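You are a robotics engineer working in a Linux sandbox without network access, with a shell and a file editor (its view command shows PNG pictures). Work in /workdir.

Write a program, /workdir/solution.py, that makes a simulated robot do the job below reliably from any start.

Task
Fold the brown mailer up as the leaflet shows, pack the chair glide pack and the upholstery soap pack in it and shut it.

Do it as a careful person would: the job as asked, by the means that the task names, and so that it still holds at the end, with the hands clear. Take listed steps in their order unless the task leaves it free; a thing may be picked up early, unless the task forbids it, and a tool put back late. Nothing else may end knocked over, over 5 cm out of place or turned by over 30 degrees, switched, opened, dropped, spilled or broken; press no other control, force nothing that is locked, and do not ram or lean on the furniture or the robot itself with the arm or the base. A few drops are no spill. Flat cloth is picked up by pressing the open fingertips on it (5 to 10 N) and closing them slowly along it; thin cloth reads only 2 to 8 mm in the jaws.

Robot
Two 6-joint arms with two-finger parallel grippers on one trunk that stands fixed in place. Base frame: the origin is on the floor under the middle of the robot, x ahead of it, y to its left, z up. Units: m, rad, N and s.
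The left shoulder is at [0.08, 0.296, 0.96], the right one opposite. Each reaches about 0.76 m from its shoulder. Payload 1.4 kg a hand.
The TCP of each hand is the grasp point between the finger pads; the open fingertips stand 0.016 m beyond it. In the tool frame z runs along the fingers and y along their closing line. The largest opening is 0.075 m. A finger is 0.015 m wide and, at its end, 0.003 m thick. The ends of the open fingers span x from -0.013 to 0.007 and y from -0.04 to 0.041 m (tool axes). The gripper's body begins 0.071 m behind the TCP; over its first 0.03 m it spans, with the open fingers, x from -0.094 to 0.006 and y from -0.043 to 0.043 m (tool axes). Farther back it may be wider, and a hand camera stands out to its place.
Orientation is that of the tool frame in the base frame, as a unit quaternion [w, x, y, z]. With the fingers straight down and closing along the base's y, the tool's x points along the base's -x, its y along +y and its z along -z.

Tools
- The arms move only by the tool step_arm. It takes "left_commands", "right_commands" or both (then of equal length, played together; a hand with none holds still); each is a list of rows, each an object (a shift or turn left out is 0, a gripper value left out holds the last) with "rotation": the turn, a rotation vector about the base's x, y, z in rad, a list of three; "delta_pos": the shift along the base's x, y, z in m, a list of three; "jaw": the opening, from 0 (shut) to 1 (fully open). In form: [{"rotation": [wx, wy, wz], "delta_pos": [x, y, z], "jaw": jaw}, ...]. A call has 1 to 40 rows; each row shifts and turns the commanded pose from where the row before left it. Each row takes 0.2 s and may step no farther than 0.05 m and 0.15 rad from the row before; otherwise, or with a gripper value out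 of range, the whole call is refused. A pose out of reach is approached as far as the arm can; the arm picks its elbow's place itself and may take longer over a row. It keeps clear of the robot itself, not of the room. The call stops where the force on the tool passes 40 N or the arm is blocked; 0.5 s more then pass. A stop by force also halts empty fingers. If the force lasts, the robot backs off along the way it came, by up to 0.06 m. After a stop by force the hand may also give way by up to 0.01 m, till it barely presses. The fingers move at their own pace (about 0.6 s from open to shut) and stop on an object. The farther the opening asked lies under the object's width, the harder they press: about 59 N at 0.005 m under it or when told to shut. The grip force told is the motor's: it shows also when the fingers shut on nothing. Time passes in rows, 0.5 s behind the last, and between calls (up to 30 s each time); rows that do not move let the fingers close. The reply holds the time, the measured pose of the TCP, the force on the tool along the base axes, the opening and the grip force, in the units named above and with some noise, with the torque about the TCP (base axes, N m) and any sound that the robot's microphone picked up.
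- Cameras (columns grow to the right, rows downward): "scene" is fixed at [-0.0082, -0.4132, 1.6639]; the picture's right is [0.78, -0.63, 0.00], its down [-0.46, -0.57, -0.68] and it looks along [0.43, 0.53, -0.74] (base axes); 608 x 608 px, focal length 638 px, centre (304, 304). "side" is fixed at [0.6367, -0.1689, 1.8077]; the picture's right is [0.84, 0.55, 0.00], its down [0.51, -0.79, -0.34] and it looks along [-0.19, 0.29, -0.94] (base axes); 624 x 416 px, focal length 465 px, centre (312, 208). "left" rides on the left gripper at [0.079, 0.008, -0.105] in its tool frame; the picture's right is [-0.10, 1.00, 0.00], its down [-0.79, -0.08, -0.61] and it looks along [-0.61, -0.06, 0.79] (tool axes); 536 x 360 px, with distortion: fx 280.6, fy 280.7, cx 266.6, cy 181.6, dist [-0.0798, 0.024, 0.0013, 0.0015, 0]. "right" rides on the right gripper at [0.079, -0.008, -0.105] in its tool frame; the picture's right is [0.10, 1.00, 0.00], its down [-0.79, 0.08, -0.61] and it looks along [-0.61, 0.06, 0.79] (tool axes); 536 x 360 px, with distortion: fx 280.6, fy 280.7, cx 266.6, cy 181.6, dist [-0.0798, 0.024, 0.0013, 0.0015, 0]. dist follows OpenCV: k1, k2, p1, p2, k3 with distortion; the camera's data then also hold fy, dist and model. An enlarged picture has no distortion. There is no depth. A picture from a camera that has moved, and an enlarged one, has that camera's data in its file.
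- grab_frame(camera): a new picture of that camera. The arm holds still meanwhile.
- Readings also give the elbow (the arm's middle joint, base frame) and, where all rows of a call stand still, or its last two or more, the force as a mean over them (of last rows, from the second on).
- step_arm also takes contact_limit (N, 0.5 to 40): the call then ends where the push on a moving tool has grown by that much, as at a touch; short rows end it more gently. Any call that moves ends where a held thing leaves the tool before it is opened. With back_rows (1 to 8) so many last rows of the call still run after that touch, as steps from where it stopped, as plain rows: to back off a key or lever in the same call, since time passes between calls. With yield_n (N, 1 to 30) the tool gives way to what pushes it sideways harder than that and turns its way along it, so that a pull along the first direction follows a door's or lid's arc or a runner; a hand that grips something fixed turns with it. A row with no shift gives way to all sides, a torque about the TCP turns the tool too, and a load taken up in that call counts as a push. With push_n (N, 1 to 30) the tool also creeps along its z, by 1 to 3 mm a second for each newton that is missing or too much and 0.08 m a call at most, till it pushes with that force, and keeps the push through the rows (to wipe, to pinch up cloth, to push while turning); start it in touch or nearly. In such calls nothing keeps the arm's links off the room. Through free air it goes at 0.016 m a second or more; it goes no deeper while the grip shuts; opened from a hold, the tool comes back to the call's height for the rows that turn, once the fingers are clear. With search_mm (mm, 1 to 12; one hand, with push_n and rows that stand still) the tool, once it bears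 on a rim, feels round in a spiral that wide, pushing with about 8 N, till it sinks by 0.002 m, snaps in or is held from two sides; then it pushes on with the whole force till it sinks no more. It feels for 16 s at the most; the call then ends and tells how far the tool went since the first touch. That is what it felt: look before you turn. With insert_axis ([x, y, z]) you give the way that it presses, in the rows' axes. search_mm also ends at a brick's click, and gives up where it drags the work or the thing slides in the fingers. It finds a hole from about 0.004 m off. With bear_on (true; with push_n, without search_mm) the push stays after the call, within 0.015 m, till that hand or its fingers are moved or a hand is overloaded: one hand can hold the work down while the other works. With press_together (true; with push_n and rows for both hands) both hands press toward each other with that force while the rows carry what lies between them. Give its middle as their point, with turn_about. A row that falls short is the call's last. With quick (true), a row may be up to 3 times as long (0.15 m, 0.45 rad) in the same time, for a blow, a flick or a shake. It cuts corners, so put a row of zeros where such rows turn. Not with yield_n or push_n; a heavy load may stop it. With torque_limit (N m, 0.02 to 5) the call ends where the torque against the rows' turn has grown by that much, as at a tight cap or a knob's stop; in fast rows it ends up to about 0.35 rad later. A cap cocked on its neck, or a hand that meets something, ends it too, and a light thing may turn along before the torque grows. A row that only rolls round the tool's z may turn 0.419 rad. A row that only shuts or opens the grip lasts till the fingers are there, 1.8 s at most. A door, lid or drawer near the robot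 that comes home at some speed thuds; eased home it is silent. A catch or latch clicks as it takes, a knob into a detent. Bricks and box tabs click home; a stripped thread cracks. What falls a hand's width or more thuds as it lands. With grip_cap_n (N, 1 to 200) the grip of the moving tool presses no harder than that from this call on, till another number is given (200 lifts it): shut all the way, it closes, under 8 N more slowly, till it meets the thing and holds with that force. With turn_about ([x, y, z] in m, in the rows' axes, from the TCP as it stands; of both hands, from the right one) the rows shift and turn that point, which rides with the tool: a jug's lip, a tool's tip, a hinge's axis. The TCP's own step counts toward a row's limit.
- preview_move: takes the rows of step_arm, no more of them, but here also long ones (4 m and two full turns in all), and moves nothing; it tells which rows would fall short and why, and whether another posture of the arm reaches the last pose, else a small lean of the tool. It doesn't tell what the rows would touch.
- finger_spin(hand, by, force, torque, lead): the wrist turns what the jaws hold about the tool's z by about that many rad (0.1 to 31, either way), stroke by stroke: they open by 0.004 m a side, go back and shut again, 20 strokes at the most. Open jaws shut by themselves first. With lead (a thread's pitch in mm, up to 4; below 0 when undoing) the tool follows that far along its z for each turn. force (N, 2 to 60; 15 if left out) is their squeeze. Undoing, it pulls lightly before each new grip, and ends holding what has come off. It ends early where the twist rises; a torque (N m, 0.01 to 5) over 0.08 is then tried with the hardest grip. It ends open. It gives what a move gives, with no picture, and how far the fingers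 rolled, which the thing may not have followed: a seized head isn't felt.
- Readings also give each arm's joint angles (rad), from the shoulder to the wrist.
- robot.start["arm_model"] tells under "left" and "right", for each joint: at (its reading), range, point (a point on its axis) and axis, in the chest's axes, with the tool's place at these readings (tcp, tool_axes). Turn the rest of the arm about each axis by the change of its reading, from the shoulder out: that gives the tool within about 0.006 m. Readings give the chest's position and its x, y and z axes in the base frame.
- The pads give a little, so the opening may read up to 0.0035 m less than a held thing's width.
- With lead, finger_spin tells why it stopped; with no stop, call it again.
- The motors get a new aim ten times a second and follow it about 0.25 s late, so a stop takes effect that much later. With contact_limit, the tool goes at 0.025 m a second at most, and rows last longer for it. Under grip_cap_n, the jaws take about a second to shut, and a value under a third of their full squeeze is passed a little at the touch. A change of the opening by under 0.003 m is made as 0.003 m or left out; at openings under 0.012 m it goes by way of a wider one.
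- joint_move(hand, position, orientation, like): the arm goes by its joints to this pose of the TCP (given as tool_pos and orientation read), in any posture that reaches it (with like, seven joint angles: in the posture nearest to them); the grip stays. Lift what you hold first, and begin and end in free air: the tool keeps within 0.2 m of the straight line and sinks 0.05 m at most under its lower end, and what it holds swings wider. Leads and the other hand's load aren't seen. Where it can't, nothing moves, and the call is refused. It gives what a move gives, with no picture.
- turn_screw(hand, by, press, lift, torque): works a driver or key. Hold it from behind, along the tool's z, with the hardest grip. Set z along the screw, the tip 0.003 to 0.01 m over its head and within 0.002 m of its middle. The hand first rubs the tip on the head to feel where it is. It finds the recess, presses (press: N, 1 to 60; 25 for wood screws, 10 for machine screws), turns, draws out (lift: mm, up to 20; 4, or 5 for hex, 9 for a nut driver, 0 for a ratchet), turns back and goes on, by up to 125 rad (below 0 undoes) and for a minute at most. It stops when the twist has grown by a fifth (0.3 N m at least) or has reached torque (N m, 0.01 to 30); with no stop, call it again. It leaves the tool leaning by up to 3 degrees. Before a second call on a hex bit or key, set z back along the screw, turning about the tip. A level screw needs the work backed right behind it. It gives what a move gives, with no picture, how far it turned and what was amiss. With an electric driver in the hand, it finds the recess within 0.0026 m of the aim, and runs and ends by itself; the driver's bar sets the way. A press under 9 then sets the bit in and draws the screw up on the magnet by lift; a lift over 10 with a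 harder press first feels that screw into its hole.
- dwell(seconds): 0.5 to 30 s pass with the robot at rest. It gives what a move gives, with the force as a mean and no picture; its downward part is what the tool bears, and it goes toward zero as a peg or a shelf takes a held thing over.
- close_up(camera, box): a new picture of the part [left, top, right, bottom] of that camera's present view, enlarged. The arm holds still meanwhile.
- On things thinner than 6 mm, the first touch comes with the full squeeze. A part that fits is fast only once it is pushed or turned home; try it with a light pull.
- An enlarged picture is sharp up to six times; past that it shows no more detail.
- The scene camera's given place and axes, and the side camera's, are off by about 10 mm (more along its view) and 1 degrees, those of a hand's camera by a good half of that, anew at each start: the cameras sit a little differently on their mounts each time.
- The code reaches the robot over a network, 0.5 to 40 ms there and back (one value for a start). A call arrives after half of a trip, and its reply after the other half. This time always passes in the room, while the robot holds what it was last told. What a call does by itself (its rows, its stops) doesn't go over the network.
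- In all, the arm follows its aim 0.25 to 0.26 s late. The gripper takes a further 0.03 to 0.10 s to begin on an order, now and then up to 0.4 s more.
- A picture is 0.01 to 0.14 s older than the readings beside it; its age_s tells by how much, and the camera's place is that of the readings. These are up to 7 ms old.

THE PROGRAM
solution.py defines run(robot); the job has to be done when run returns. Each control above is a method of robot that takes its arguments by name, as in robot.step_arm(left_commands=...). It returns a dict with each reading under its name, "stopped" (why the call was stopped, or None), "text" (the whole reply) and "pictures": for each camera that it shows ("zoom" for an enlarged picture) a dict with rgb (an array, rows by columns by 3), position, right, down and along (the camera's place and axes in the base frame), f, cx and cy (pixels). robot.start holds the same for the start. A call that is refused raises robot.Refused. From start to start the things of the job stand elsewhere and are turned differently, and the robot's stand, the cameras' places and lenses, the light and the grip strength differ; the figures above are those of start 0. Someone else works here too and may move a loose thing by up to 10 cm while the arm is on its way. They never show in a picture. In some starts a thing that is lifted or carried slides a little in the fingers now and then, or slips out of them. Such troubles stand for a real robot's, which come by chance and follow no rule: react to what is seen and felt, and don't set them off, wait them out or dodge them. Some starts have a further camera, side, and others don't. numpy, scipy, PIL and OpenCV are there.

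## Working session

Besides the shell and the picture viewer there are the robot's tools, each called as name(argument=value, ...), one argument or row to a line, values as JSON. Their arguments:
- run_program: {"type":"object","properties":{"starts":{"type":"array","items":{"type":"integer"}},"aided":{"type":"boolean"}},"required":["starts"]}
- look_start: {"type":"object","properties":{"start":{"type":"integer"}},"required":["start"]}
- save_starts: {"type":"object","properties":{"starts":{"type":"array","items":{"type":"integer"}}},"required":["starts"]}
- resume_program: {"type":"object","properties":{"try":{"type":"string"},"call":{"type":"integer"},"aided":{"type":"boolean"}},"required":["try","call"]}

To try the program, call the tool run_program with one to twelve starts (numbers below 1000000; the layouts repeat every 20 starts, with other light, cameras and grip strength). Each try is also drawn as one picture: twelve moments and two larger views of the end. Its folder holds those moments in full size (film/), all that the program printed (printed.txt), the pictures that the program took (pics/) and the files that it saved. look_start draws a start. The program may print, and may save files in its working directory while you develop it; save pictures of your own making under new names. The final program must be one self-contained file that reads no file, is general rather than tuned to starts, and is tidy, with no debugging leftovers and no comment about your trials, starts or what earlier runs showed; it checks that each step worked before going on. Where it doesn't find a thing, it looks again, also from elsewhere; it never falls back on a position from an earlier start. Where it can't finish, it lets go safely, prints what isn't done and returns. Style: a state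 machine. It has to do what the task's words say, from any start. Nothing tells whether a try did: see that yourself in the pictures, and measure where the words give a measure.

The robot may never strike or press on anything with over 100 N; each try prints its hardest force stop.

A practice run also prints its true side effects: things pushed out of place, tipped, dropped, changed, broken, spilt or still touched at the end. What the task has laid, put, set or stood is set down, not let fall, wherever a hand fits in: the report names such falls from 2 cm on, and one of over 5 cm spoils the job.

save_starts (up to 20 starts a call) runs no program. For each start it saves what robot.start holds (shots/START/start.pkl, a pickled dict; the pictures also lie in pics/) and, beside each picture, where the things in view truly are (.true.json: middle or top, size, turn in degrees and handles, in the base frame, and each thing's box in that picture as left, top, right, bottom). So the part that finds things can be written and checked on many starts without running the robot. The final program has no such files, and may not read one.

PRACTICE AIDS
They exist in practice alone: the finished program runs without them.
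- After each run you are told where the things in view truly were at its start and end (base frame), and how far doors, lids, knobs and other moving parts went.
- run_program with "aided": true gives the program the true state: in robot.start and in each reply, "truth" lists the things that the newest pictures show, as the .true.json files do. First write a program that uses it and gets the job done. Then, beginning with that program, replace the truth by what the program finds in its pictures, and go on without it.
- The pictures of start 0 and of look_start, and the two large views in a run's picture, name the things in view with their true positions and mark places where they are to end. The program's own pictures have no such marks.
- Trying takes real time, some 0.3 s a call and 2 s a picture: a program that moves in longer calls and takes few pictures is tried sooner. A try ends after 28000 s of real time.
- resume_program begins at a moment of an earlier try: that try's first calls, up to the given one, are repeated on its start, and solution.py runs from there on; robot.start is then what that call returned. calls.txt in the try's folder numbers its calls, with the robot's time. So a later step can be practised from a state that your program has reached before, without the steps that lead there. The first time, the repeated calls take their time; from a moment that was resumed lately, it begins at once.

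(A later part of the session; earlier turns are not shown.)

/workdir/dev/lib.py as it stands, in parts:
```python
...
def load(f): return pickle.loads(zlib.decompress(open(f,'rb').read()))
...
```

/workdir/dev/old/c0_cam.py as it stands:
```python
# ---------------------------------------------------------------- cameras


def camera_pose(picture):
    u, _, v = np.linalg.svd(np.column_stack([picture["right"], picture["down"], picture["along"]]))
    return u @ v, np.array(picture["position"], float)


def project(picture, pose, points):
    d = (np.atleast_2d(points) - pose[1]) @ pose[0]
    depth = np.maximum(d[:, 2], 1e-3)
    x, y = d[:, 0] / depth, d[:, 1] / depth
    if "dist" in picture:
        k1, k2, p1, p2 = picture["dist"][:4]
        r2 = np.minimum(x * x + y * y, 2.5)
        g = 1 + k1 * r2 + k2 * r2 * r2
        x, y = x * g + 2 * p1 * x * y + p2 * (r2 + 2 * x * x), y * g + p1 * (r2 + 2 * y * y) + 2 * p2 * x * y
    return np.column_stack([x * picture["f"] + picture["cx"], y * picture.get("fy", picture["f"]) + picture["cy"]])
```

```bash
cd /workdir/dev; cat c4_see.py; cat t8.py t6.py rp.py; ps aux | grep t8
```

```text
# ------------------------------------------------------- finding the mailer

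PLAN_STEP = 0.004
PLAN = np.stack(np.meshgrid(np.arange(-0.05, 0.95, PLAN_STEP), np.arange(-0.45, 0.8, PLAN_STEP), indexing="ij"), -1)
MAT_SIZE = vec(0.42, 0.49)
STENCIL_ORIGIN = vec(230, 125)


def make_rim():
    """Points along every panel's outline, with the way out of the panel and the panel's number."""
    rim = []
    for number, name in enumerate(PANELS):
        outline = PANELS[name][3]
        if cv2.contourArea(outline.astype(np.float32), True) < 0:
            outline = outline[::-1]
        for loop in [outline] + (list(np.array(SLOTS)) if name == "base" else []):
            for a, b in zip(loop, np.roll(loop, -1, 0)):
                count = int(np.linalg.norm(b - a) / 4)
                out = unit(b - a)[::-1] * (1, -1)
                rim += [(*(a + (b - a) * (k + 0.5) / count), *out, number) for k in range(count)]
    rim = np.array(rim)
    return rim[:, :2], rim[:, 2:4], rim[:, 4].astype(int)


def make_stencil():
    """The flat blank drawn at a millimetre a pixel, each panel with its number."""
    stencil = np.full((420, 460), -1, np.int32)
    for number, panel in enumerate(PANELS.values()):
        cv2.fillPoly(stencil, [np.round(panel[3] + STENCIL_ORIGIN).astype(np.int32)], number)
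    for slot in SLOTS:
        cv2.fillPoly(stencil, [np.round(slot + STENCIL_ORIGIN).astype(np.int32)], -1)
    return stencil


def carried_by(crease, name):
    return name is not None and (name == crease or carried_by(crease, PANELS[name][0]))


def panel_at(spots):
    """The number of the panel at each of these places on the flat blank, or -1."""
    spots = np.clip(spots + STENCIL_ORIGIN + 0.5, 0, (459, 419)).astype(int)
    return STENCIL[spots[:, 1], spots[:, 0]]


RIM, RIM_OUT, RIM_PANEL = make_rim()
STENCIL = make_stencil()
OUTLINE = np.insert(RIM[panel_at(RIM + 3 * RIM_OUT) < 0], 2, 0, axis=1)
CARRIES = np.array([[carried_by(crease, name) for crease in CREASES] for name in PANELS])


def from_above(view, image, height):
    """The image as it lies on a level plane."""
    points = np.dstack([PLAN, np.full(PLAN.shape[:2], height)])
    return sample(image * view.free, view.pixels(points)) * (view.depths(points) > 0.05)


def find_blank(view, height):
    """The flat blank that best fits the brown in this view."""
    brown = from_above(view, 2 * view.card - 1, height).astype(np.float32)
    best = -np.inf, None
    for yaw in rad(np.arange(0, 360, 6)):
        shape = np.zeros((161, 161), np.float32)
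        for polygon in Mailer(np.zeros(3), rot_z(yaw)).polygons():
            cv2.fillPoly(shape, [np.round(polygon[:, 1::-1] / PLAN_STEP + 80).astype(np.int32)], 1)
        fit = cv2.filter2D(brown, -1, shape / shape.sum(), borderType=cv2.BORDER_CONSTANT)
        if fit.max() > best[0]:
            best = fit.max(), Mailer(vec(*PLAN.reshape(-1, 2)[fit.argmax()], height), rot_z(yaw))
    return best[1]


def find_mat(views, blank):
    """The middle of the dark mat on which the blank lies."""
    votes = np.zeros(PLAN.shape[:2], np.float32)
    for view in views:
        card = view.light[(view.card > 0.9) & (view.free > 0)]
        if len(card) > 500:
            dark = np.clip((0.7 - view.light / np.median(card)) * 5, -1, 1)
            votes += from_above(view, dark * (view.card < 0.05), blank.centre[2])
    x, y = np.meshgrid(*[np.arange(-75, 76) * PLAN_STEP] * 2, indexing="ij")
    beyond = np.maximum(np.abs(x) - MAT_SIZE[0] / 2, np.abs(y) - MAT_SIZE[1] / 2)
    border = -np.sign(beyond) * (np.abs(beyond) < 0.03) * (x > -MAT_SIZE[0] / 2)
    score = cv2.filter2D(np.tanh(votes), -1, border.astype(np.float32), borderType=cv2.BORDER_CONSTANT)
    score[(np.abs(PLAN - blank.centre[:2]) > MAT_SIZE / 2).any(-1)] = -np.inf
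    return vec(*PLAN.reshape(-1, 2)[score.argmax()], blank.centre[2])


def card_depths(view, frames, pixels, own):
    """How far away each pixel's ray first meets a panel other than its own."""
    rays = view.rays(pixels)
    nearest = np.full(len(rays), np.inf)
    for number, (axes, origin) in enumerate(frames):
        eye, ways = (view.place - origin) @ axes, rays @ axes
        depth = np.clip((THICK / 2000 - eye[2]) / (ways[:, 2] + 1e-9), -5, 5)
        hit = (panel_at((eye[:2] + ways[:, :2] * depth[:, None]) * 1000) == number) & (depth > 0) & (own != number)
        nearest[hit] = np.minimum(nearest[hit], depth[hit])
    return nearest


class Edges:
    """The edges of the mailer that a view should show: against the room, or against other card."""

    def __init__(self, view, box, panels=np.ones(len(PANELS), bool)):
        frames = [box.frame(name) for name in PANELS]
        rim, rim_out, panel = (part[panels[RIM_PANEL]] for part in (RIM, RIM_OUT, RIM_PANEL))
        axes = np.array([frame[0] for frame in frames])[panel]
        origins = np.array([frame[1] for frame in frames])[panel]
        facing = ((view.place - origins) * axes[..., 2]).sum(1)
        points = origins + np.einsum("nij,nj->ni", axes, np.c_[rim, THICK * (facing > 0)]) / 1000
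        out = np.einsum("nij,nj->ni", axes[..., :2], rim_out)
        pixels, depth = view.pixels(points), view.depths(points)
        along = view.pixels(points + 1e-4 * np.cross(out, axes[..., 2])) - pixels
        normals = along[:, ::-1] * (1, -1) / (np.linalg.norm(along, axis=1)[:, None] + 1e-12)
        normals *= np.sign(((view.pixels(points + 1e-4 * out) - pixels) * normals).sum(1))[:, None]
        behind = card_depths(view, frames, pixels + 3 * normals, panel)
        before = card_depths(view, frames, pixels - 2 * normals, panel)
        keep = (np.abs(facing) > 0.12 * depth) & (depth > 0.04) & (sample(view.free, pixels) > 0.99)
        keep &= (behind > depth + 0.015) & (before > depth - 0.004)
        self.view, self.points, self.pixels, self.normals = view, points[keep], pixels[keep], normals[keep]
        self.panel, self.outer = panel[keep], np.isinf(behind[keep])

        # How far each edge moves across itself in the picture when its point moves in the room.
        aside = (self.normals * (self.pixels - view.middle)).sum(1)[:, None]
        pull = (view.f * self.normals @ view.axes[:, :2].T - aside * view.axes[:, 2]) / depth[keep, None]
        hinges = [(np.cross(frames[n][0] @ PANELS[name][2], frames[n][0][:, 2]),
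                   frames[n][1] + frames[n][0] @ PANELS[name][1] / 1000) for n, name in enumerate(PANELS) if n]
        by_crease = np.array([np.cross(self.points - point, pull) @ axis for axis, point in hinges]).T
        self.by_box = np.c_[pull, np.cross(self.points - box.centre, pull), rad(by_crease) * CARRIES[self.panel]]
        self.by_camera = -np.cross(self.points - view.place, pull)

    def seek(self, reach):
        """The offset to the best edge in the picture within reach of each point, and whether there is one."""
        view, rows = self.view, np.arange(len(self.pixels))
        steps = np.arange(-np.ceil(reach.max(initial=2)) - 1.5, np.ceil(reach.max(initial=2)) + 1.6, 0.5)
        line = self.pixels[:, None] + steps[:, None] * self.normals[:, None]
        card, tint, light, free = (sample(image, line) for image in (view.card, view.tint, view.light, view.free))

        def drop(profile):
            return profile[:, :-4] - profile[:, 4:]

        outer = np.where(reach[:, None] > 3.5, drop(card) / 0.2, drop(tint) / 4)
        inner = np.abs(drop(np.log(light + 1))) / 0.05 * (np.minimum(card[:, :-4], card[:, 4:]) > 0.3)
        strength = np.where(self.outer[:, None], outer, inner) * (np.minimum(free[:, :-4], free[:, 4:]) > 0.99)
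        steps = steps[2:-2]
        near = np.exp(-0.5 * (steps / reach[:, None]) ** 2) * (np.abs(steps) <= reach[:, None])
        best = np.clip((strength * near ** (reach[:, None] > 3.5) * (near > 0)).argmax(1), 1, len(steps) - 2)
        for _ in range(2):
            best = np.clip(best + np.sign(strength[rows, best + 1] - strength[rows, best - 1]).astype(int)
                           * (np.maximum(strength[rows, best + 1], strength[rows, best - 1]) > strength[rows, best]),
                           1, len(steps) - 2)
        a, b, c = (strength[rows, best + k] for k in (-1, 0, 1))
        found = (b > 1) & (b >= a) & (b >= c) & (a != 0) & (c != 0)
        return steps[best] + 0.25 * np.clip((a - c) / (a - 2 * b + c - 1e-9), -2, 2), found


def fit_edges(box, views, doubts, camera_doubt):
    """Bring the mailer's edges onto those in the views; each column of doubts is a way in which it may be off."""
    size = len(doubts)
    prior = block_diag(doubts, camera_doubt * np.diag(np.repeat([view.unsteady for view in views], 3)))
    total = np.zeros(prior.shape[1])
    for shrink in (1, 0.7, 0.5, 0.3, 0.2, 0.1, 0.05, 0, 0):
        slopes, offsets, weights, scales = [], [], [], []
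        for n, view in enumerate(views):
            edges = Edges(view, box)
            slope = np.zeros((len(edges.pixels), len(prior)))
            slope[:, :size], slope[:, size + 3 * n:size + 3 * n + 3] = edges.by_box, edges.by_camera
            slopes.append(slope @ prior)
            reach = np.clip(2 * shrink * np.linalg.norm(slopes[-1], axis=1), 2.5, 30)
            offset, found = edges.seek(reach)
            offsets.append(offset)
            weights.append(found * np.where(edges.outer, 1.0, 0.4 * (reach < 12)))
            scales.append(reach / 4)
        slope, offset, weight, scale = (np.concatenate(part) for part in (slopes, offsets, weights, scales))
        step = np.zeros(len(total))
        for _ in range(5):
            trust = 0.15 * weight / (scale ** 2 + (offset - slope @ step) ** 2)
            step = np.linalg.solve(slope.T @ (slope * trust[:, None]) + np.eye(len(total)),
                                   slope.T @ (trust * offset) - total)
        total += step
        step = prior @ step
        box = box.moved(step[:3], step[3:6])
        box = box.bent({name: box.angles[name] + change for name, change in zip(CREASES, step[6:])})
        for n, view in enumerate(views):
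            view.axes = turn(step[size + 3 * n:size + 3 * n + 3]) @ view.axes
    return box


def edge_support(box, views):
    """How many of the outer edge points lie on an edge in the views, and how many there are."""
    met = count = 0
    for view in views:
        edges = Edges(view, box)
        offset, found = edges.seek(np.full(len(edges.pixels), 3.0))
        met += (found & (np.abs(offset) < 2) & edges.outer).sum()
        count += edges.outer.sum()
    return met, count


def brown_score(views):
    """A function that tells how well a mailer covers the brown in the views."""
    evidence = [view.evidence(view.card) for view in views]

    def score(box):
        polygons = box.polygons()
        return sum(view.overlap(seen, polygons) for view, seen in zip(views, evidence))

    return score


def fit_outline(box, score, loose, reach):
    """Slide the mailer and bend its loose creases till it covers the brown."""
    def changed(values):
        bends = {name: box.angles[name] + change for name, change in zip(loose, values[3:])}
        return box.moved(vec(*values[:2], 0), EZ * values[2]).bent(bends)

    steps = np.r_[reach, reach, 5 * reach, np.full(len(loose), 12)]
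    return changed(climb(lambda values: score(changed(values)) - 30 * np.log1p((values / steps) ** 2).sum(),
                         0 * steps, steps, 3)[0])


def find_nearby(box, views):
    """The mailer, bent as it was, at the place nearby where it best covers the brown."""
    score, shifts = brown_score(views), np.arange(-0.12, 0.13, 0.03)
    places = [box.moved(vec(x, y, 0), rad(yaw) * EZ) for x, y, yaw in product(shifts, shifts, range(-45, 46, 15))]
    return fit_outline(max(places, key=score), score, [], 0.015)


def blank_in_view(blank, view):
    """The flat blank as this one view places it, or None."""
    blank = fit_outline(blank, brown_score([view]), [], 0.024)
    doubts = np.eye(6 + len(CREASES), 6) * np.repeat([0.012, 0.06], 3)
    blank = fit_edges(fit_edges(blank, [view], doubts, 0), [view], doubts, 0)
    met, count = edge_support(blank, [view])
    return blank if met > max(100, 0.7 * count) else None


def best_angle(box, views, score, name):
    """The angle of one crease that agrees best with the brown and with the edges in the views."""
    carried = CARRIES[:, CREASES.index(name)]

    def agreement(angle):
        bent = box.bent({name: angle})
        total = score(bent) / 10 - 1.5 * np.log1p(((angle - box.angles[name]) / 10) ** 2)
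        for view in views:
            edges = Edges(view, bent, carried)
            offset, found = edges.seek(np.full(len(edges.pixels), 3.0))
            total += (found * np.exp(-(offset / 2.5) ** 2) - 0.4).sum()
        return total

    return max(box.angles[name] % 4 + np.arange(-4, 124, 4), key=agreement)


def doubts_about(fixed, scale):
    """The ways in which a mailer that is roughly in place may be off."""
    doubts = np.diag(np.r_[0.004 * scale, 0.004 * scale, 0.0005, 0.003, 0.003, 0.03 * scale,
                           [3.0 * scale * (name not in fixed) for name in CREASES]])
    for side in NAME.values():
        top, inner = (6 + CREASES.index(f"{side} {part}") for part in ("top", "inner"))
        doubts[[top, inner], inner] = vec(-5, 5) * doubts[inner, inner]
    return doubts


def fit_mailer(box, views, moved, fixed):
    """The mailer as the views show it, starting from what is expected, or None."""
    score, fits = brown_score(views), []
    free = [name for name in CREASES if name not in fixed and "inner" not in name]
    for loose, reach in (([name for name in free if name in moved or name == "back"], 0.006), (free, 0.024)):
        found = fit_edges(fit_outline(box, score, loose, reach), views, doubts_about(fixed, 1), 0.004)
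        for name in moved:
            found = found.bent({name: best_angle(found, views, score, name)})
        found = fit_edges(found, views, doubts_about(fixed, 0.6), 0.002)
        met, count = edge_support(found, views)
        level = Mailer(vec(*found.centre[:2], box.centre[2]), rot_z(found.yaw), found.angles)
        fits.append((met / max(count, 60), level))
        if fits[-1][0] > 0.8:
            break
    support, found = max(fits, key=lambda fit: fit[0])
    return found if support > 0.62 else None


from lib import *
"agreement terms of best_angle on saved looks"
out=[]
def terms(box,V,name):
    carried=CARRIES[:,CREASES.index(name)];ev=[v.evidence(v.card) for v in V];R=[]
    for ang in box.angles[name]%4+np.arange(-4,124,4):
        b=box.bent({name:ang});P=b.polygons();pos=sum(v.overlap(np.maximum(e,0),P) for v,e in zip(V,ev));neg=sum(v.overlap(np.minimum(e,0),P) for v,e in zip(V,ev));t=[0,0,0,0]
        for v in V:
            e=Edges(v,b,carried);o,f=e.seek(np.full(len(e.pixels),3.0));g=f*np.exp(-(o/2.5)**2);t[0]+=g[e.outer].sum();t[1]+=e.outer.sum();t[2]+=g[~e.outer].sum();t[3]+=(~e.outer).sum()
        R.append([ang,pos,neg,*t])
    return np.array(R)
_b=best_angle
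def best_angle(box,V,score,name):
    cur.append((name,box.angles[name],terms(box,V,name)));return _b(box,V,score,name)
if __name__=='__main__':
  for f in sorted(glob.glob('/workdir/runs/11[36]_*/*.look')+glob.glob('/workdir/runs/122_*/*.look'))[int(sys.argv[1])::2]:
    d=load(f)
    if not d['moved'] or len(d['moved'])>2 or not any(k in d['moved'][0] for k in('wing','tuck','lid','ear')): continue
    import lib;lib.best_angle=best_angle;cur=[];V=[View(*r) for r in d['raw']];exp=mk(Mailer,d['box']);got=fit_mailer(exp,V,d['moved'],d['fixed'])
    for name,a0,T in cur[:len(d['moved'])]: out.append(dict(f=f,name=name,a0=a0,T=T,true=d['A'].get(name),got=got and got.angles[name],exp=exp.angles[name]))
    pickle.dump(out,open(f'/tmp/terms{sys.argv[1]}.pkl','wb'))
from rp import *
d=state('122_start102','fold the left wing');ims=[]
box=mk(Mailer,d['box']);box=Mailer(vec(.428,.109,box.centre[2]),rot_z(rad(-91.3)),box.angles)
fixed=[n for n in CREASES if n not in('lid','tuck','left wing','right wing')]
for nl in(358,366,373,381):
    raw=views('121_start102',d,nl,nl+1,{RIGHT:.009},{RIGHT:10});V=[View(*r) for r in raw];exp=box.bent({'left wing':88*(nl>360)})
    got=fit_mailer(exp,V,['left wing']*(nl>360),fixed);print(nl,got and (edge_support(got,V),got.centre,{n:round(got.angles[n]) for n in CREASES if n not in fixed}))
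    box=got or box
    if nl in(366,381): ims+=[draw(v,r[0],[exp,got]) for v,r in zip(V,raw)]
sheet(ims,2,'/workdir/v/b.png')
from lib import *
def state(run,name):
    for f in sorted(glob.glob(f'/workdir/runs/{run}/*.state'),key=lambda f:int(f.split('/')[-1][:-6])):
        d=pickle.load(open(f,'rb'))
        if d['state']==name: return d
def views(run,d,nl,nr,widths={},forces={}):
    arms={k:mk(Arm,v) for k,v in d['arms'].items()};P={}
    for s,n in((LEFT,nl),(RIGHT,nr)):
        a=arms[s];f=f'/workdir/runs/{run}/pics/{n:03d}_{a.hand}';p=json.load(open(f+'.json'));p['rgb']=np.array(Image.open(f+'.png'))[...,:3];A,t=camera_pose(p)
        T=A@a.mount[0].T;a.measured=inverse(a.hand,t-T@a.mount[1],T);a.way=np.zeros(6);a.width=widths.get(s,0);P[s]=p
    return [(P[s],arms[s].camera_at(arms[s].measured),[part for a in arms.values() for part in a.solids(a is not arms[s])],1+forces.get(s,0)/4) for s in(LEFT,RIGHT)]
agent    15637  0.0  0.0   4320  2696 ?        S    07:08   0:00 grep t8
```

```bash
cd /workdir/dev; cat c6_hands.py c5_pack.py
```

```text
# ------------------------------------------------------------ hands and eyes

TABLE_GUESS = 0.74
CHEST_FRONT = 0.18
WORK_X = 0.425
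FULL_GRIP = 200


def room_at(arm, tip, tool):
    """How much room a pose leaves to the joints' ends and to the robot's chest, in metres."""
    camera = tip + tool @ vec(0.08, 0, -0.12)
    return min(0.3 * joint_margin(arm.joints_for(tip, tool)), camera[0] - 0.02 - CHEST_FRONT)


def easiest(arm, options, poses):
    """The first option whose poses all leave enough room, or else the one that leaves most."""
    return max(options, key=lambda option: min(0.036, *(room_at(arm, *pose) for pose in poses(option))))


def leaning_home(arm, tip, lean):
    """Tool axes that lean toward the arm's own shoulder."""
    away = tip - arm_root(arm.hand)
    return rot_z(np.arctan2(away[1], away[0])) @ rot_y(-rad(lean)) @ DOWN


def calibrate(arms, sightings, blank):
    """Fit the arms' errors and the blank's pose to the sightings of it; give the blank."""
    def misfit(values, only=None):
        errors = {s: values[4 + 36 * n:40 + 36 * n] for n, s in enumerate(arms)}
        misses = []
        for s, q, way, gravity, seen_axes, seen_place in sightings:
            if only not in (None, s):
                misses.append(np.full(6, np.nan))
                continue
            axes, place = arms[s].camera_at(q, way, errors[s], gravity)
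            twist = turn_of(rot_z(values[3]) @ seen_axes @ axes.T)
            shift = values[:3] + rot_z(values[3]) @ seen_place - place + np.cross(twist, 0.15 * axes[:, 2])
            misses.append(np.r_[shift / 0.0005, twist / 0.002])
        return np.concatenate(misses + [(errors[s] - ERROR_MEAN) / ERROR_SPREAD for s in arms])

    values = np.concatenate([blank.centre, [blank.yaw]] + [arm.errors for arm in arms.values()])
    owners = [None] * 4 + [s for s in arms for _ in range(36)]
    for _ in range(2):
        miss = misfit(values)
        slopes = [misfit(values + 1e-6 * step, owner) - miss for step, owner in zip(np.eye(len(values)), owners)]
        values = values - np.linalg.lstsq(np.nan_to_num(slopes).T / 1e-6, miss, rcond=None)[0]
    if np.sqrt(np.mean(misfit(values)[:-72] ** 2)) > 2.5:
        raise Unfinished("the views of the blank do not agree")
    for n, arm in enumerate(arms.values()):
        arm.errors = values[4 + 36 * n:40 + 36 * n]
    return Mailer(values[:3], rot_z(values[3]))


class Hands:
    """Moving, holding and looking: what all the steps of the job are made of."""

    def __init__(self, robot):
        self.robot = robot
        self.arms = {s: Arm(NAME[s], robot.start) for s in (LEFT, RIGHT)}
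        self.box, self.mat = None, None
        self.holding = {}
        self.heard = ""

    # Moving

    def path(self, s):
        return Path(self.arms[s])

    def go(self, *paths, **options):
        reply = play(self.robot, self.arms.values(), *paths, **options)
        self.heard += str(reply.get("heard", ""))

    def fly(self, *paths, **options):
        """Move through free air, which also shows how the arms trail their commands."""
        before = [path.arm.q for path in paths]
        self.go(*(path.wait(2) for path in paths), **options)
        for path, q in zip(paths, before):
            path.arm.settle(q)

    def come_to(self, s, tip, tool, opening, distance):
        """Bring a hand to that distance short of a pose; give the path that goes on to it."""
        self.fly(self.path(s).grip(opening).swing(tip - distance * tool[:, 2], tool), grip_cap_n=FULL_GRIP)
        return self.path(s).line(tip - 0.015 * tool[:, 2], speed=0.08).line(tip, rows=4).wait(1)

    def rest(self, *sides):
        """Take these hands up beside the mailer, from where their cameras see it."""
        paths = []
        for s in sides:
            tip = self.box.at(s * 195, -20, 135)
            tip[0] = max(tip[0], 0.33)
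            tool = easiest(self.arms[s], [self.box.hand(s * 25, pitch) for pitch in (0, 10, 20, 30)],
                           lambda tool: [(tip, tool)])
            path = self.path(s)
            if np.linalg.norm(path.tip - tip) > 0.025 or np.linalg.norm(turn_of(path.tool @ tool.T)) > 0.25:
                paths.append(path.swing(tip, tool).grip(0, 2))
        if paths:
            self.fly(*paths)

    def backed_out(self, path, height):
        """Add a way back along the fingers, till the tips are that high over the table."""
        rise = self.box.centre[2] + height - path.tip[2]
        return path.line(path.tip - path.tool[:, 2] * np.clip(rise / -path.tool[2, 2], 0.02, 0.16), speed=0.1)

    # Holding the mailer

    def press(self, s, u, v, leans=tuple(product((20, 35), (0, 10, 20, 30)))):
        """Press the mailer's floor onto the mat with the shut fingertips."""
        tip = self.box.at(u, v, 3)
        tool = easiest(self.arms[s], [self.box.hand(s * roll, pitch) for roll, pitch in leans],
                       lambda tool: [(tip, tool), (tip - 0.1 * tool[:, 2], tool)])
        self.go(self.come_to(s, tip, tool, 0, 0.1).line(force=-12 * EZ, rows=2).wait(1))
        self.holding[s] = "floor"

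    def pinch(self, s, tip, tool, opening, distance, what, thinnest=0.001, thickest=0.005):
        """Take card between the fingers and check that it is there."""
        self.go(self.come_to(s, tip, tool, opening, distance).grip(0, 6))
        self.holding[s] = what
        if not thinnest < self.arms[s].width < thickest:
            raise Unfinished(f"the {NAME[s]} hand missed the {what}")

    def let_go(self, s):
        """Take a hand off what it holds, and back to its rest."""
        what = self.holding.pop(s, None)
        if what:
            path = self.path(s).line(force=np.zeros(3), rows=2).wait(1)
            if what == "wall's top":
                path.line(path.tip + 0.02 * EZ)
            elif what != "floor":
                self.go(path)
                path = self.path(s).grip(32, 4)
            self.go(self.backed_out(path, 0.105), may_lose=True)
        self.rest(s)

    # Looking

    def view(self, camera):
        picture = self.robot.grab_frame(camera=camera)["pictures"][camera]
        solids = [part for arm in self.arms.values() for part in arm.solids(arm.hand != camera)]
        for arm in self.arms.values():
            if arm.hand == camera:
                return View(picture, arm.camera_at(arm.measured, arm.way), solids, 1 + np.linalg.norm(arm.force) / 4)
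        return View(picture, camera_pose(picture), solids)

    def look(self, moved=(), fixed=()):
        """See where the mailer stands and how it is bent; moved: the creases that may have changed much."""
        self.rest(*(s for s in self.arms if s not in self.holding))
        views = [self.view(NAME[s]) for s in self.arms]
        self.box = self.measure(views, moved, fixed)

    def measure(self, views, moved, fixed):
        box = fit_mailer(self.box, views, moved, fixed)
        if box is None:
            raise Unfinished("the mailer was not seen where it should be")
        return box

    def standby(self, s):
        """The pose in which a hand is out of the other's way and overlooks the table."""
        return vec(0.3, 0.46 if s == LEFT else -0.27, 0.97), rot_z(s * 0.8) @ rot_y(-0.3) @ DOWN

    def stand_by(self, swivel=0.0):
        poses = {s: self.standby(s) for s in self.arms}
        self.fly(*(self.path(s).travel(tip, rot_z(s * swivel) @ tool).grip(0) for s, (tip, tool) in poses.items()))

    def viewpoints(self, s, count):
        """Poses that show the flat blank to a hand's camera and differ as much as they can."""
        arm, random, found = self.arms[s], np.random.default_rng(count), []

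        def shows_outline(axes, place):
            x, y, z = ((self.box.centre + OUTLINE @ self.box.axes.T / 1000 - place) @ axes).T
            seen = OUTLINE[(np.abs(x) < 0.85 * z) & (y > -0.55 * z) & (y < np.minimum(np.abs(x) - 0.2 * z, 0.2 * z))]
            return len(seen) > 140 and np.linalg.eigvalsh(np.cov(seen[:, :2].T))[0] > 55 ** 2

        for _ in range(20000):
            lean, heading = random.uniform(0, 0.85), random.uniform(-np.pi, np.pi)
            tool = turn(lean * vec(np.cos(heading), np.sin(heading), 0)) @ rot_z(random.uniform(-2.2, 2.7)) @ DOWN
            eye, gaze = tool @ vec(0.08, 0, -0.12), tool @ vec(-0.3, 0, 0.95)
            target = self.box.at(random.uniform(-70, 70), random.uniform(-20, 100), 0)
            tip = target + gaze * (random.uniform(0.06, 0.15) + eye[2]) / min(gaze[2], -0.1) - eye
            spots = np.array([tip, tip + eye, tip - tool @ (WRIST_TO_TCP + TIP)])
            clear = (spots[:, 0].min() > 0.235 and spots[1, 2] > target[2] + 0.1 and gaze[2] < -0.6
                     and np.all(spots[:, :2].max(0) < self.box.centre[:2] + (0.17, 0.16)))
            q = inverse(arm.hand, tip - tool @ TIP, tool) if clear else None
            if joint_margin(q) > 0.15 and shows_outline(tool @ arm.mount[0], tip + eye):
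                found.append((q, tip, tool))
                if len(found) == 15 * count:
                    break
        if not found:
            raise Unfinished(f"the {NAME[s]} hand cannot look at the mailer")
        joints = np.array([pose[0] for pose in found]) * (1, 1, 1, 1, 1, 0.6)
        chosen = [np.abs(joints - joints.mean(0)).sum(1).argmin()]
        while len(chosen) < count:
            chosen.append(np.min([np.linalg.norm(joints - joints[k], axis=1) for k in chosen], 0).argmax())
        tour = [chosen.pop(0)]
        while chosen:
            tour.append(chosen.pop(np.abs(joints[chosen] - joints[tour[-1]]).max(1).argmin()))
        return [found[k][1:] for k in tour]

    def sight_blank(self, count):
        """Calibrate both arms on the flat blank, with that many views each, and find it and the mat."""
        sightings, views = [], []
        for s, arm in self.arms.items():
            for tip, tool in self.viewpoints(s, count):
                self.fly(self.path(s).grip(0).travel(tip, tool).wait(2))
                view = self.view(arm.hand)
                seen = blank_in_view(self.box, view)
                if seen is not None:
                    view.axes, view.place = seen.axes.T @ view.axes, seen.local(view.place) / 1000
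                    sightings.append((s, arm.measured, arm.way, gravity_torques(arm.hand, arm.measured),
                                      view.axes, view.place))
                    views.append(view)
                    self.box = calibrate(self.arms, sightings, self.box)
            self.fly(self.path(s).travel(*self.standby(s)))
            if sum(sighting[0] == s for sighting in sightings) < 0.6 * count:
                raise Unfinished(f"the {arm.hand} hand's camera did not see the blank")
        for view in views:
            view.axes, view.place = self.box.axes @ view.axes, self.box.at(*view.place * 1000)
        self.mat = find_mat(views, self.box)


# -------------------------------------------------------- finding the packs

SQUARE = np.array([(-1.0, -1, 1), (1, -1, 1), (1, 1, 1), (-1, 1, 1)])


class Pack:
    """A pack: its size, its colour, and where it was last seen."""

    def __init__(self, name, size, colour):
        self.name, self.size, self.colour = name, vec(*size), colour
        self.centre, self.yaw, self.taken_at = None, 0.0, None
        self.fit, self.packed = 0.0, False

    @property
    def axes(self):
        return rot_z(self.yaw)

    def corners(self):
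        return self.centre + block(*[(-half, half) for half in self.size / 2]) @ self.axes.T

    def mask(self, view):
        red = view.warm - view.green
        if self.colour == "red":
            shade = (red > 0.3) & (np.abs(view.green) < 0.6 * red)
        else:
            shade = (view.green < -0.25) & (red > 0.08) & (view.warm < 0.05)
        return cv2.morphologyEx(shade.astype(np.float32), cv2.MORPH_CLOSE, np.ones((9, 9)))

    def coloured_faces(self, view, centre, axes):
        """The faces that the camera sees; the white label on the top is left out."""
        faces = []
        for normal in range(3):
            for sign in (1, -1):
                face = np.insert(SQUARE[:, :2], normal, sign, axis=1)
                if (normal, sign) == (2, 1):
                    face[:, 1] = np.minimum(face[:, 1], 0.1)
                face = centre + (face * self.size / 2) @ axes.T
                if (view.place - face[0]) @ axes[:, normal] * sign > 0:
                    faces.append(face)
        return faces

    def guesses(self, views, height):
        """Where the largest patch of the pack's colour lies in each view."""
        for view in views:
            count, _, stats, middles = cv2.connectedComponentsWithStats((self.mask(view) * view.free).astype(np.uint8))
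            for k in np.argsort(-stats[1:count, 4])[:2] + 1:
                ray = view.rays(middles[k] + 0.5)
                depth = (height + self.size[2] / 2 - view.place[2]) / min(ray[2], -0.05)
                if 2e-4 < stats[k, 4] * (depth / view.f) ** 2 < 0.012:
                    yield view.place + depth * ray

    def locate(self, views, height, allowed):
        """Find the pack lying at this height, at a place that is allowed; tell whether it was found."""
        evidence = [view.evidence(self.mask(view)) for view in views]
        brown = [np.maximum(view.evidence(view.card), 0) for view in views]

        def pose(values):
            return vec(values[0], values[1], height + self.size[2] / 2), rot_z(values[2])

        def coloured(values, images):
            return sum(view.overlap(image, self.coloured_faces(view, *pose(values)))
                       for view, image in zip(views, images))

        def score(values):
            centre, axes = pose(values)
            top = centre + (SQUARE * self.size / 2) @ axes.T
            return coloured(values, evidence) - sum(view.overlap(image, [top]) for view, image in zip(views, brown))

        fits = []
        for guess in filter(allowed, self.guesses(views, height)):
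            rough = [climb(score, (*guess[:2], yaw), (0.008, 0.008, 0.2), 1) for yaw in rad(np.arange(0, 360, 45))]
            fits += [climb(score, values, (0.004, 0.004, 0.1), 4)
                     for values, _ in sorted(rough, key=lambda fit: -fit[1])[:3]]
        if not fits:
            return False
        values, best = max(fits, key=lambda fit: fit[1])
        self.fit = best / max(coloured(values, [np.abs(image) for image in evidence]), 40)
        if self.fit < 0.35:
            return False
        self.centre, self.yaw = pose(values)[0], values[2]
        return True
```

```bash
cd /workdir/dev; cat > t9.py <<'E'
import pickle,numpy as np
D=sum((pickle.load(open(f'/tmp/terms{k}.pkl','rb')) for k in(0,1)),[])
print(len(D))
def run(wp,wn,wo,wi,c,pr,show=False):
    errs=[];marg=[]
    for d in D:
        T=d['T'];a=T[:,0]
        s=(wp*T[:,1]+wn*T[:,2])/10+wo*(T[:,3]-c*T[:,4])+wi*(T[:,5]-c*T[:,6])-pr*np.log1p(((a-d['a0'])/10)**2)
        if d['true'] is None: continue
        e=a[s.argmax()]-d['true'];errs.append(e)
        near=np.abs(a-d['true'])<10;far=np.abs(a-d['true'])>25
        m=s[near].max()-s[far].max() if near.any() else np.nan;marg.append(m)
        if show and (abs(e)>9 or m<3): print('   ',d['f'][14:],d['name'],'true',round(d['true']),'a0',round(d['a0']),'best',round(a[s.argmax()]),'got',d['got'] and round(d['got']),'margin',round(m,1))
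    errs=np.abs(errs);marg=np.array(marg)
    print((wp,wn,wo,wi,c,pr),'n',len(errs),'>10',(errs>10).sum(),'>20',(errs>20).sum(),'median',np.median(errs).round(1),'margins',np.nanpercentile(marg,[0,5,10,25,50]).round(1))
run(1,1,1,1,.4,1.5,True)
for wp in(.6,.3,.15,0):
    run(wp,1,1,1,.4,1.5,wp==.3)
run(.3,1,1,1,.4,3,True)
E
python3 t9.py; cat c0_cam.py; ps aux | grep t8 | head
```

```text
157
    113_start67/038.look left back ear true 14 a0 104 best 0 got 6 margin 18.0
(1, 1, 1, 1, 0.4, 1.5) n 108 >10 1 >20 0 median 2.4 margins [ 3.3 11.8 13.4 18.3 30.9]
(0.6, 1, 1, 1, 0.4, 1.5) n 108 >10 2 >20 1 median 2.5 margins [-0.6 12.  14.1 19.1 30.7]
    113_start67/037.look left back ear true -2 a0 119 best 119 got -1 margin -3.6
    113_start67/038.look left back ear true 14 a0 104 best 0 got 6 margin 10.1
(0.3, 1, 1, 1, 0.4, 1.5) n 108 >10 2 >20 1 median 2.6 margins [-3.6 11.3 13.8 18.8 29.7]
(0.15, 1, 1, 1, 0.4, 1.5) n 108 >10 2 >20 1 median 2.7 margins [-5.1 10.8 12.4 17.7 25.8]
(0, 1, 1, 1, 0.4, 1.5) n 108 >10 4 >20 3 median 2.8 margins [-6.6  4.8  8.  14.3 19.3]
    113_start67/037.look left back ear true -2 a0 119 best 119 got -1 margin -11.1
    113_start67/039.look left back ear true 16 a0 99 best 11 got 14 margin 2.4
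    113_start67/038.look left back ear true 14 a0 104 best 0 got 6 margin 3.3
(0.3, 1, 1, 1, 0.4, 3) n 108 >10 2 >20 1 median 2.5 margins [-11.1  15.   17.1  23.   33. ]
# ---------------------------------------------------------------- pictures


def camera_pose(picture):
    u, _, v = np.linalg.svd(np.column_stack([picture["right"], picture["down"], picture["along"]]))
    return u @ v, np.array(picture["position"], float)


def undistorted(picture):
    """The picture as a plain pinhole would give it, and where it has content."""
    rgb = np.asarray(picture["rgb"], np.float32)
    if picture.get("dist") is None:
        return rgb, np.ones(rgb.shape[:2], bool)
    f, cx, cy = picture["f"], picture["cx"] - 0.5, picture["cy"] - 0.5
    lens = np.array([[f, 0, cx], [0, picture.get("fy", f), cy], [0, 0, 1]])
    plain = np.array([[f, 0, cx], [0, f, cy], [0, 0, 1]])
    maps = cv2.initUndistortRectifyMap(lens, vec(*picture["dist"]), None, plain, rgb.shape[1::-1], cv2.CV_32FC1)
    content = cv2.remap(np.ones(rgb.shape[:2], np.float32), *maps, cv2.INTER_LINEAR) > 0.99
    return cv2.remap(rgb, *maps, cv2.INTER_LINEAR, borderMode=cv2.BORDER_REPLICATE), content


def blurred(image, width):
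    return cv2.GaussianBlur(np.asarray(image, np.float32), (0, 0), width)


class View:
    """A picture with its colour cast taken out, the pose of its camera, and what the robot hides in it."""

    def __init__(self, picture, pose, robot_parts=(), unsteady=1.0):
        self.axes, self.place = pose
        self.unsteady = unsteady
        self.f, self.middle = picture["f"], vec(picture["cx"], picture["cy"])
        rgb, content = undistorted(picture)
        logs = np.log(blurred(rgb, 1.2) + 4)
        cast = logs - logs[..., 2:]
        plain = np.abs(cast[..., 0] - np.percentile(cast[..., 0], 12)) < 0.08
        white = np.median(cast[plain], axis=0)
        rgb, cast = rgb / np.exp(white), cast - white
        self.warm, self.green = cast[..., 0], cast[..., 1]
        card = (self.warm > 0.25) & (self.green > 0.35 * self.warm) & (self.green < 0.85 * self.warm)
        self.card = blurred(card & (self.warm < 1.1), 1.0)
        self.tint = blurred(rgb[..., 0] - rgb[..., 2], 0.8)
        self.light = blurred(rgb[..., 0] * 0.5 + rgb[..., 1] * 0.5, 0.7) + 4
        self.free = content.astype(np.float32)
        self.hide(robot_parts)

    def hide(self, solids):
        """Leave out what these convex solids cover."""
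        hidden = np.zeros(self.free.shape, np.uint8)
        for solid in solids:
            solid = solid[self.depths(solid) > 0.015]
            if len(solid) > 2:
                cv2.fillConvexPoly(hidden, cv2.convexHull(self.corners(solid)), 1)
        self.free *= cv2.dilate(hidden, np.ones((13, 13))) == 0
        return self

    def depths(self, points):
        return (points - self.place) @ self.axes[:, 2]

    def pixels(self, points):
        local = (points - self.place) @ self.axes
        return self.f * local[..., :2] / np.maximum(local[..., 2:], 0.01) + self.middle

    def corners(self, points, scale=1.0):
        return np.clip(self.pixels(points) * scale, -9000, 9000).astype(np.int32)

    def rays(self, pixels):
        """The ways from the camera through the pixels, each one metre deep."""
        flat = (pixels - self.middle) / self.f
        return flat @ self.axes[:, :2].T + self.axes[:, 2]

    def evidence(self, mask):
        """In half size: 1 where the mask holds, -1 where it does not, 0 where the robot is in the way."""
        return cv2.resize((2 * mask - 1) * self.free, None, fx=0.5, fy=0.5, interpolation=cv2.INTER_AREA)

    def overlap(self, evidence, polygons):
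        drawn = np.zeros(evidence.shape, np.uint8)
        for polygon in polygons:
            cv2.fillPoly(drawn, [self.corners(polygon, 4.0) - 4], 1, shift=3)
        return float(evidence[drawn > 0].sum())


def sample(image, pixels):
    return map_coordinates(image, [pixels[..., 1] - 0.5, pixels[..., 0] - 0.5], order=1)


def climb(score, start, steps, halvings):
    """Change one value at a time, in ever smaller steps, while the score grows."""
    values, best = vec(*start), score(vec(*start))
    for scale in 0.5 ** np.arange(halvings):
        for _ in range(10):
            before = best
            for step in np.vstack([np.diag(steps), -np.diag(steps)]) * scale:
                got = score(values + step)
                if got > best:
                    values, best = values + step, got
            if best == before:
                break
    return values, best


agent    15672  0.0  0.0   4320  2684 ?        S    07:08   0:00 grep t8
```

```bash
cd /workdir/dev; ls ../runs/123_start111 ../runs/123_start111/pics; cat x6.py; cat ../runs/123_start111/printed.txt | head -30; cat d_dev.py
```

```text
../runs/123_start111:
calls.txt
film
film.png
pics
printed.txt
solution.py

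../runs/123_start111/pics:
129_left.json
129_left.png
130_right.json
130_right.png
131_scene.json
131_scene.png
132_zoom.json
132_zoom.png

def experiment(job):
    r=job.robot.start
    for a in job.arms.values(): a.read(r);a.way=np.zeros(6)
    for t in r.get('truth',[]): job.T[t['name']]=t;job.fresh[t['name']]=999
    job.robot.grab_frame(camera='left');job.robot.grab_frame(camera='right');job.robot.grab_frame(camera='scene')
    true,A=job.truth(-1);print({k:v for k,v in A.items() if 'left' in k})
    for a in job.arms.values(): print(a.hand,true.local(a.tip()[0]),a.width,r[a.hand+'_wrist_force'])
    job.robot.close_up(camera='left',box=[130,60,400,240])
{'left front ear': 0.0, 'left back ear': 0.1, 'left wing': 0.0, 'left outer': 1.3, 'left top': -1.3, 'left inner': -1.3}
left [-158.487   -2.185   57.513] 0.0449 [2.1, 0.8, -2.2]
right [32.957  9.813 -0.107] 0.0 [-3.5, -3.9, 13.4]
# ---- development wrapper
import pickle,base64,zlib,time,traceback
np.set_printoptions(precision=3,suppress=True,linewidth=200)
nums=lambda v:'('+','.join(f'{a:.0f}' for a in v)+')'
TRUE={n:'brown mailer '+{'front':'front wall','back':'back wall','tuck':'tuck flap'}.get(n,n.replace('outer','outer wall').replace('inner','inner wall').replace(' top',' wall top').replace('wing','lid wing')) for n in CREASES}
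SH={n:''.join(w[0] for w in n.split()) if ' ' in n else n[0].upper() for n in CREASES}
class Spy:
    def __init__(s,robot): s.r=robot;s.Refused=robot.Refused;s.start=robot.start;s.calls=0;s.job=None;s.time=0
    def __getattr__(s,n):
        def f(**k):
            r=getattr(s.r,n)(**k);s.calls+=1;s.time=r.get('time_s',s.time)
            if s.job is not None:
                for t in r.get('truth',[]): s.job.T[t['name']]=t;s.job.fresh[t['name']]=s.calls
                if n=='grab_frame': s.job.pics.append(r['pictures'][k['camera']])
            if r.get('heard'): print('  heard',r['heard'])
            for key in r:
                if 'out of reach' in key: print('  !',key[:5],r[key][:90])
            if r.get('stopped'): print('  stop',r['stopped'][:200])
            return r
        return f
def felt(a):
    pts,ax,p,T=chain(a.hand,a.measured);J=np.cross(ax,p+T@TIP-pts);w=1/(LAG_SCATTER*STIFFNESS)
    return a.force+np.linalg.lstsq(J*w[:,None],STIFFNESS*(a.q-a.measured)*w,rcond=None)[0]
class Halt(BaseException): pass
class Dev(Job):
    G=None;n=0;state=''
    def __init__(s,robot): super().__init__(robot);s.T={};s.fresh={};s.pics=[]
    def enter(s,state,index):
        if index>=STOP: raise Halt
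        s.state=state.name;r=s.robot;s.pics=[];d={k:v for k,v in s.__dict__.items() if k!='robot'};d['index']=index;d['calls']=r.calls+1
        d['arms']={k:a.__dict__ for k,a in s.arms.items()};d['packs']=[p.__dict__ for p in s.packs];d['box']=s.box and s.box.__dict__
        if not DRY and r.calls>getattr(s,'calls0',0): r.dwell(seconds=.5);pickle.dump(d,open(f'{r.calls}.state','wb'))
        print(f'[{index}] {state.name} call {r.calls} t{r.time:.0f}')
    def truth(s,since):
        "true box in my frame, and the angles seen lately"
        if s.G is None or s.fresh.get('brown mailer',-1)<since: return None,{}
        m=s.T['brown mailer'];R,t=s.G;A={n:s.T[k]['now'] for n,k in TRUE.items() if k in s.T and s.fresh.get(k,-1)>=since}
        return Mailer(vec(*(R@vec(*m['centre'])+t)[:2],s.box.centre[2]),R@rot_z(rad(m['yaw']))),A
    def sight_blank(s,count):
        super().sight_blank(count)
        if 'brown mailer' in s.T:
            m=s.T['brown mailer'];R=rot_z(s.box.yaw-rad(m['yaw']));s.G=R,s.box.centre-R@vec(*m['centre'][:2],.74)
            print('  gauge',nums((s.box.centre-vec(*m['centre'][:2],.74))*1e3),round(np.degrees(wrap(s.box.yaw-rad(m['yaw']))),1),'mat',s.mat)
    def view(s,camera):
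        v=super().view(camera);v.raw=(s.pics[-1],(v.axes,v.place),[p for a in s.arms.values() for p in a.solids(a.hand!=camera)],v.unsteady)
        if s.state.startswith(('find','calib')): s.keep(dict(raw=[v.raw],box=s.box and s.box.__dict__,T=s.T,cam=camera),'cal')
        if s.state.startswith('pack'): s.keep(dict(raw=[v.raw],box=s.box.__dict__,T=s.T,G=s.G,state=s.state),'pk')
        return v
    def keep(s,d,kind):
        if not DRY: s.n+=1;open(f'{s.n:03d}.{kind}','wb').write(zlib.compress(pickle.dumps(d),1))
    def measure(s,views,moved,fixed):
        since=s.robot.calls-1;exp=s.box
        if CHEAT and 'side' in s.cams: s.robot.grab_frame(camera='side')
        true,A=s.truth(since);s.keep(dict(raw=[v.raw for v in views],box=exp.__dict__,moved=moved,fixed=fixed,true=true and true.__dict__,A=A,state=s.state,holding=dict(s.holding)),'look')
        got=fit_mailer(exp,views,moved,fixed);o=f'  look{s.n} '
        dev=lambda a,b:nums(b.local(a.centre)[:2])+f'y{np.degrees(wrap(a.yaw-b.yaw)):.1f}'
        if got is None: o+='LOST '
        else: o+='%d/%d '%edge_support(got,views)+'moved'+dev(got,exp)+' '+' '.join(f'{SH[n]}={got.angles[n]:.0f}' for n in CREASES if n in moved or abs(got.angles[n]-exp.angles[n])>4)
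        if true is not None:
            g=got or exp;o+=' | err'+dev(g,true)+(f" tilt{s.T['brown mailer']['tilt']}" if s.T['brown mailer']['tilt'] else '')+' '+' '.join(f'{SH[n]}:{a:.0f}' for n,a in A.items() if n in moved or abs(a-g.angles[n])>5)
            if CHEAT:
                if got is None or np.linalg.norm(g.centre-true.centre)>.004 or abs(wrap(g.yaw-true.yaw))>.035: g=true.bent(g.angles);o+=' CHEAT'
                got=g.bent({n:a for n,a in A.items() if n not in fixed})
        print(o)
        if got is None: raise Unfinished('the mailer was not seen where it should be')
        return got
    def grasp_for(s,pack,least):
        g=super().grasp_for(pack,least);t=s.T.get(pack.name);o=''
        if t and s.G: o='err'+nums(1e3*pack.axes.T@(pack.centre-s.G[0]@vec(*t['centre'])-s.G[1]))+' y%.0f'%np.degrees(wrap(2*(np.arctan2(pack.axes[1,0],pack.axes[0,0])-rad(t['yaw'])-np.arctan2(s.G[0][1,0],s.G[0][0,0])))/2)
        print('  pack',pack.centre[:2],round(np.degrees(np.arctan2(pack.axes[1,0],pack.axes[0,0]))),'fit%.2f'%pack.fit,g and g[2],o);return g
    def lies_inside(s,pack,*a):
        ok=super().lies_inside(pack,*a);t=s.T.get(pack.name);o=''
        if t and s.G: o=' true'+nums(s.box.local(s.G[0]@vec(*t['centre'])+s.G[1]))+' y%.0f'%((t['yaw']-np.degrees(s.box.yaw))%180)
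        print('  inside',ok,'fit%.2f'%pack.fit,nums(s.box.local(pack.centre)),'y%.0f'%(np.degrees(np.arctan2(pack.axes[1,0],pack.axes[0,0])-s.box.yaw)%180),o);return ok
    def tip_up(s,side):
        e=super().tip_up(side)
        if LOUD or 'experiment' in globals(): print('  tipped',e)
        return e
    def pinch(s,side,*a,**k):
        try: super().pinch(side,*a,**k)
        finally: r=s.arms[side];print('  pinch',round(r.width*1e3,1),nums(s.box.local(r.tip()[0])-s.box.local(a[0])))
    def go(s,*paths,**k):
        super().go(*paths,**k)
        if LOUD and any(w in s.state for w in LOUD):
            _,A=s.truth(-1);old=s.__dict__.setdefault('old',{});o=[f'{SH[n]}={a:.0f}' for n,a in A.items() if abs(a-old.get(n,0))>=2];old.update({n:a for n,a in A.items() if abs(a-old.get(n,0))>=2})
            print('   ',*[f"{p.arm.hand[0]}{nums(s.box.local(p.arm.tip()[0]))} d{nums(s.box.axes.T@(p.arm.tip()[0]-p.tip)*1e3)} f{nums(s.box.axes.T@felt(p.arm))} w{p.arm.width*1e3:.0f}" for p in paths],*o)
    def recover(s):
        if not RECOVER:
            if 'side' in s.cams: s.robot.grab_frame(camera='side')
            raise Halt
        super().recover()
def run(robot):
    spy=Spy(robot);index=0
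    if BLOB:
        d=pickle.loads(zlib.decompress(base64.b64decode(BLOB)));job=Dev.__new__(Dev);index=job.index0=d.pop('index');spy.calls=job.calls0=d.pop('calls');job.__dict__.update(d);job.robot=spy;job.__dict__.setdefault('pressed',False);job.__dict__.setdefault('slides',0)
        def mk(c,v): o=c.__new__(c);o.__dict__.update(v);return o
        job.arms={k:mk(Arm,v) for k,v in d['arms'].items()};job.packs=[mk(Pack,{'taken_at':None,**v}) for v in d['packs']];job.box=d['box'] and mk(Mailer,d['box']);index=job.index0=[t.name for t in make_states(job)].index(job.state)
    else: job=Dev(spy);job.cams=list(robot.start['pictures']);job.T={t['name']:t for t in robot.start.get('truth',[])}
    spy.job=job;t0=time.time()
    if 'experiment' in globals(): return experiment(job)
    try: print('RESULT',work(job,make_states(job),index))
    except Halt: print('HALT')
    except Exception: print(traceback.format_exc()[-900:])
    if job.G: print('end',*[f'{SH[n]}:{a:.0f}' for n,a in job.truth(-1)[1].items() if n in('lid','tuck','left wing','right wing')])
    print(f'calls {spy.calls} t{spy.time:.0f} real {time.time()-t0:.0f}')
```

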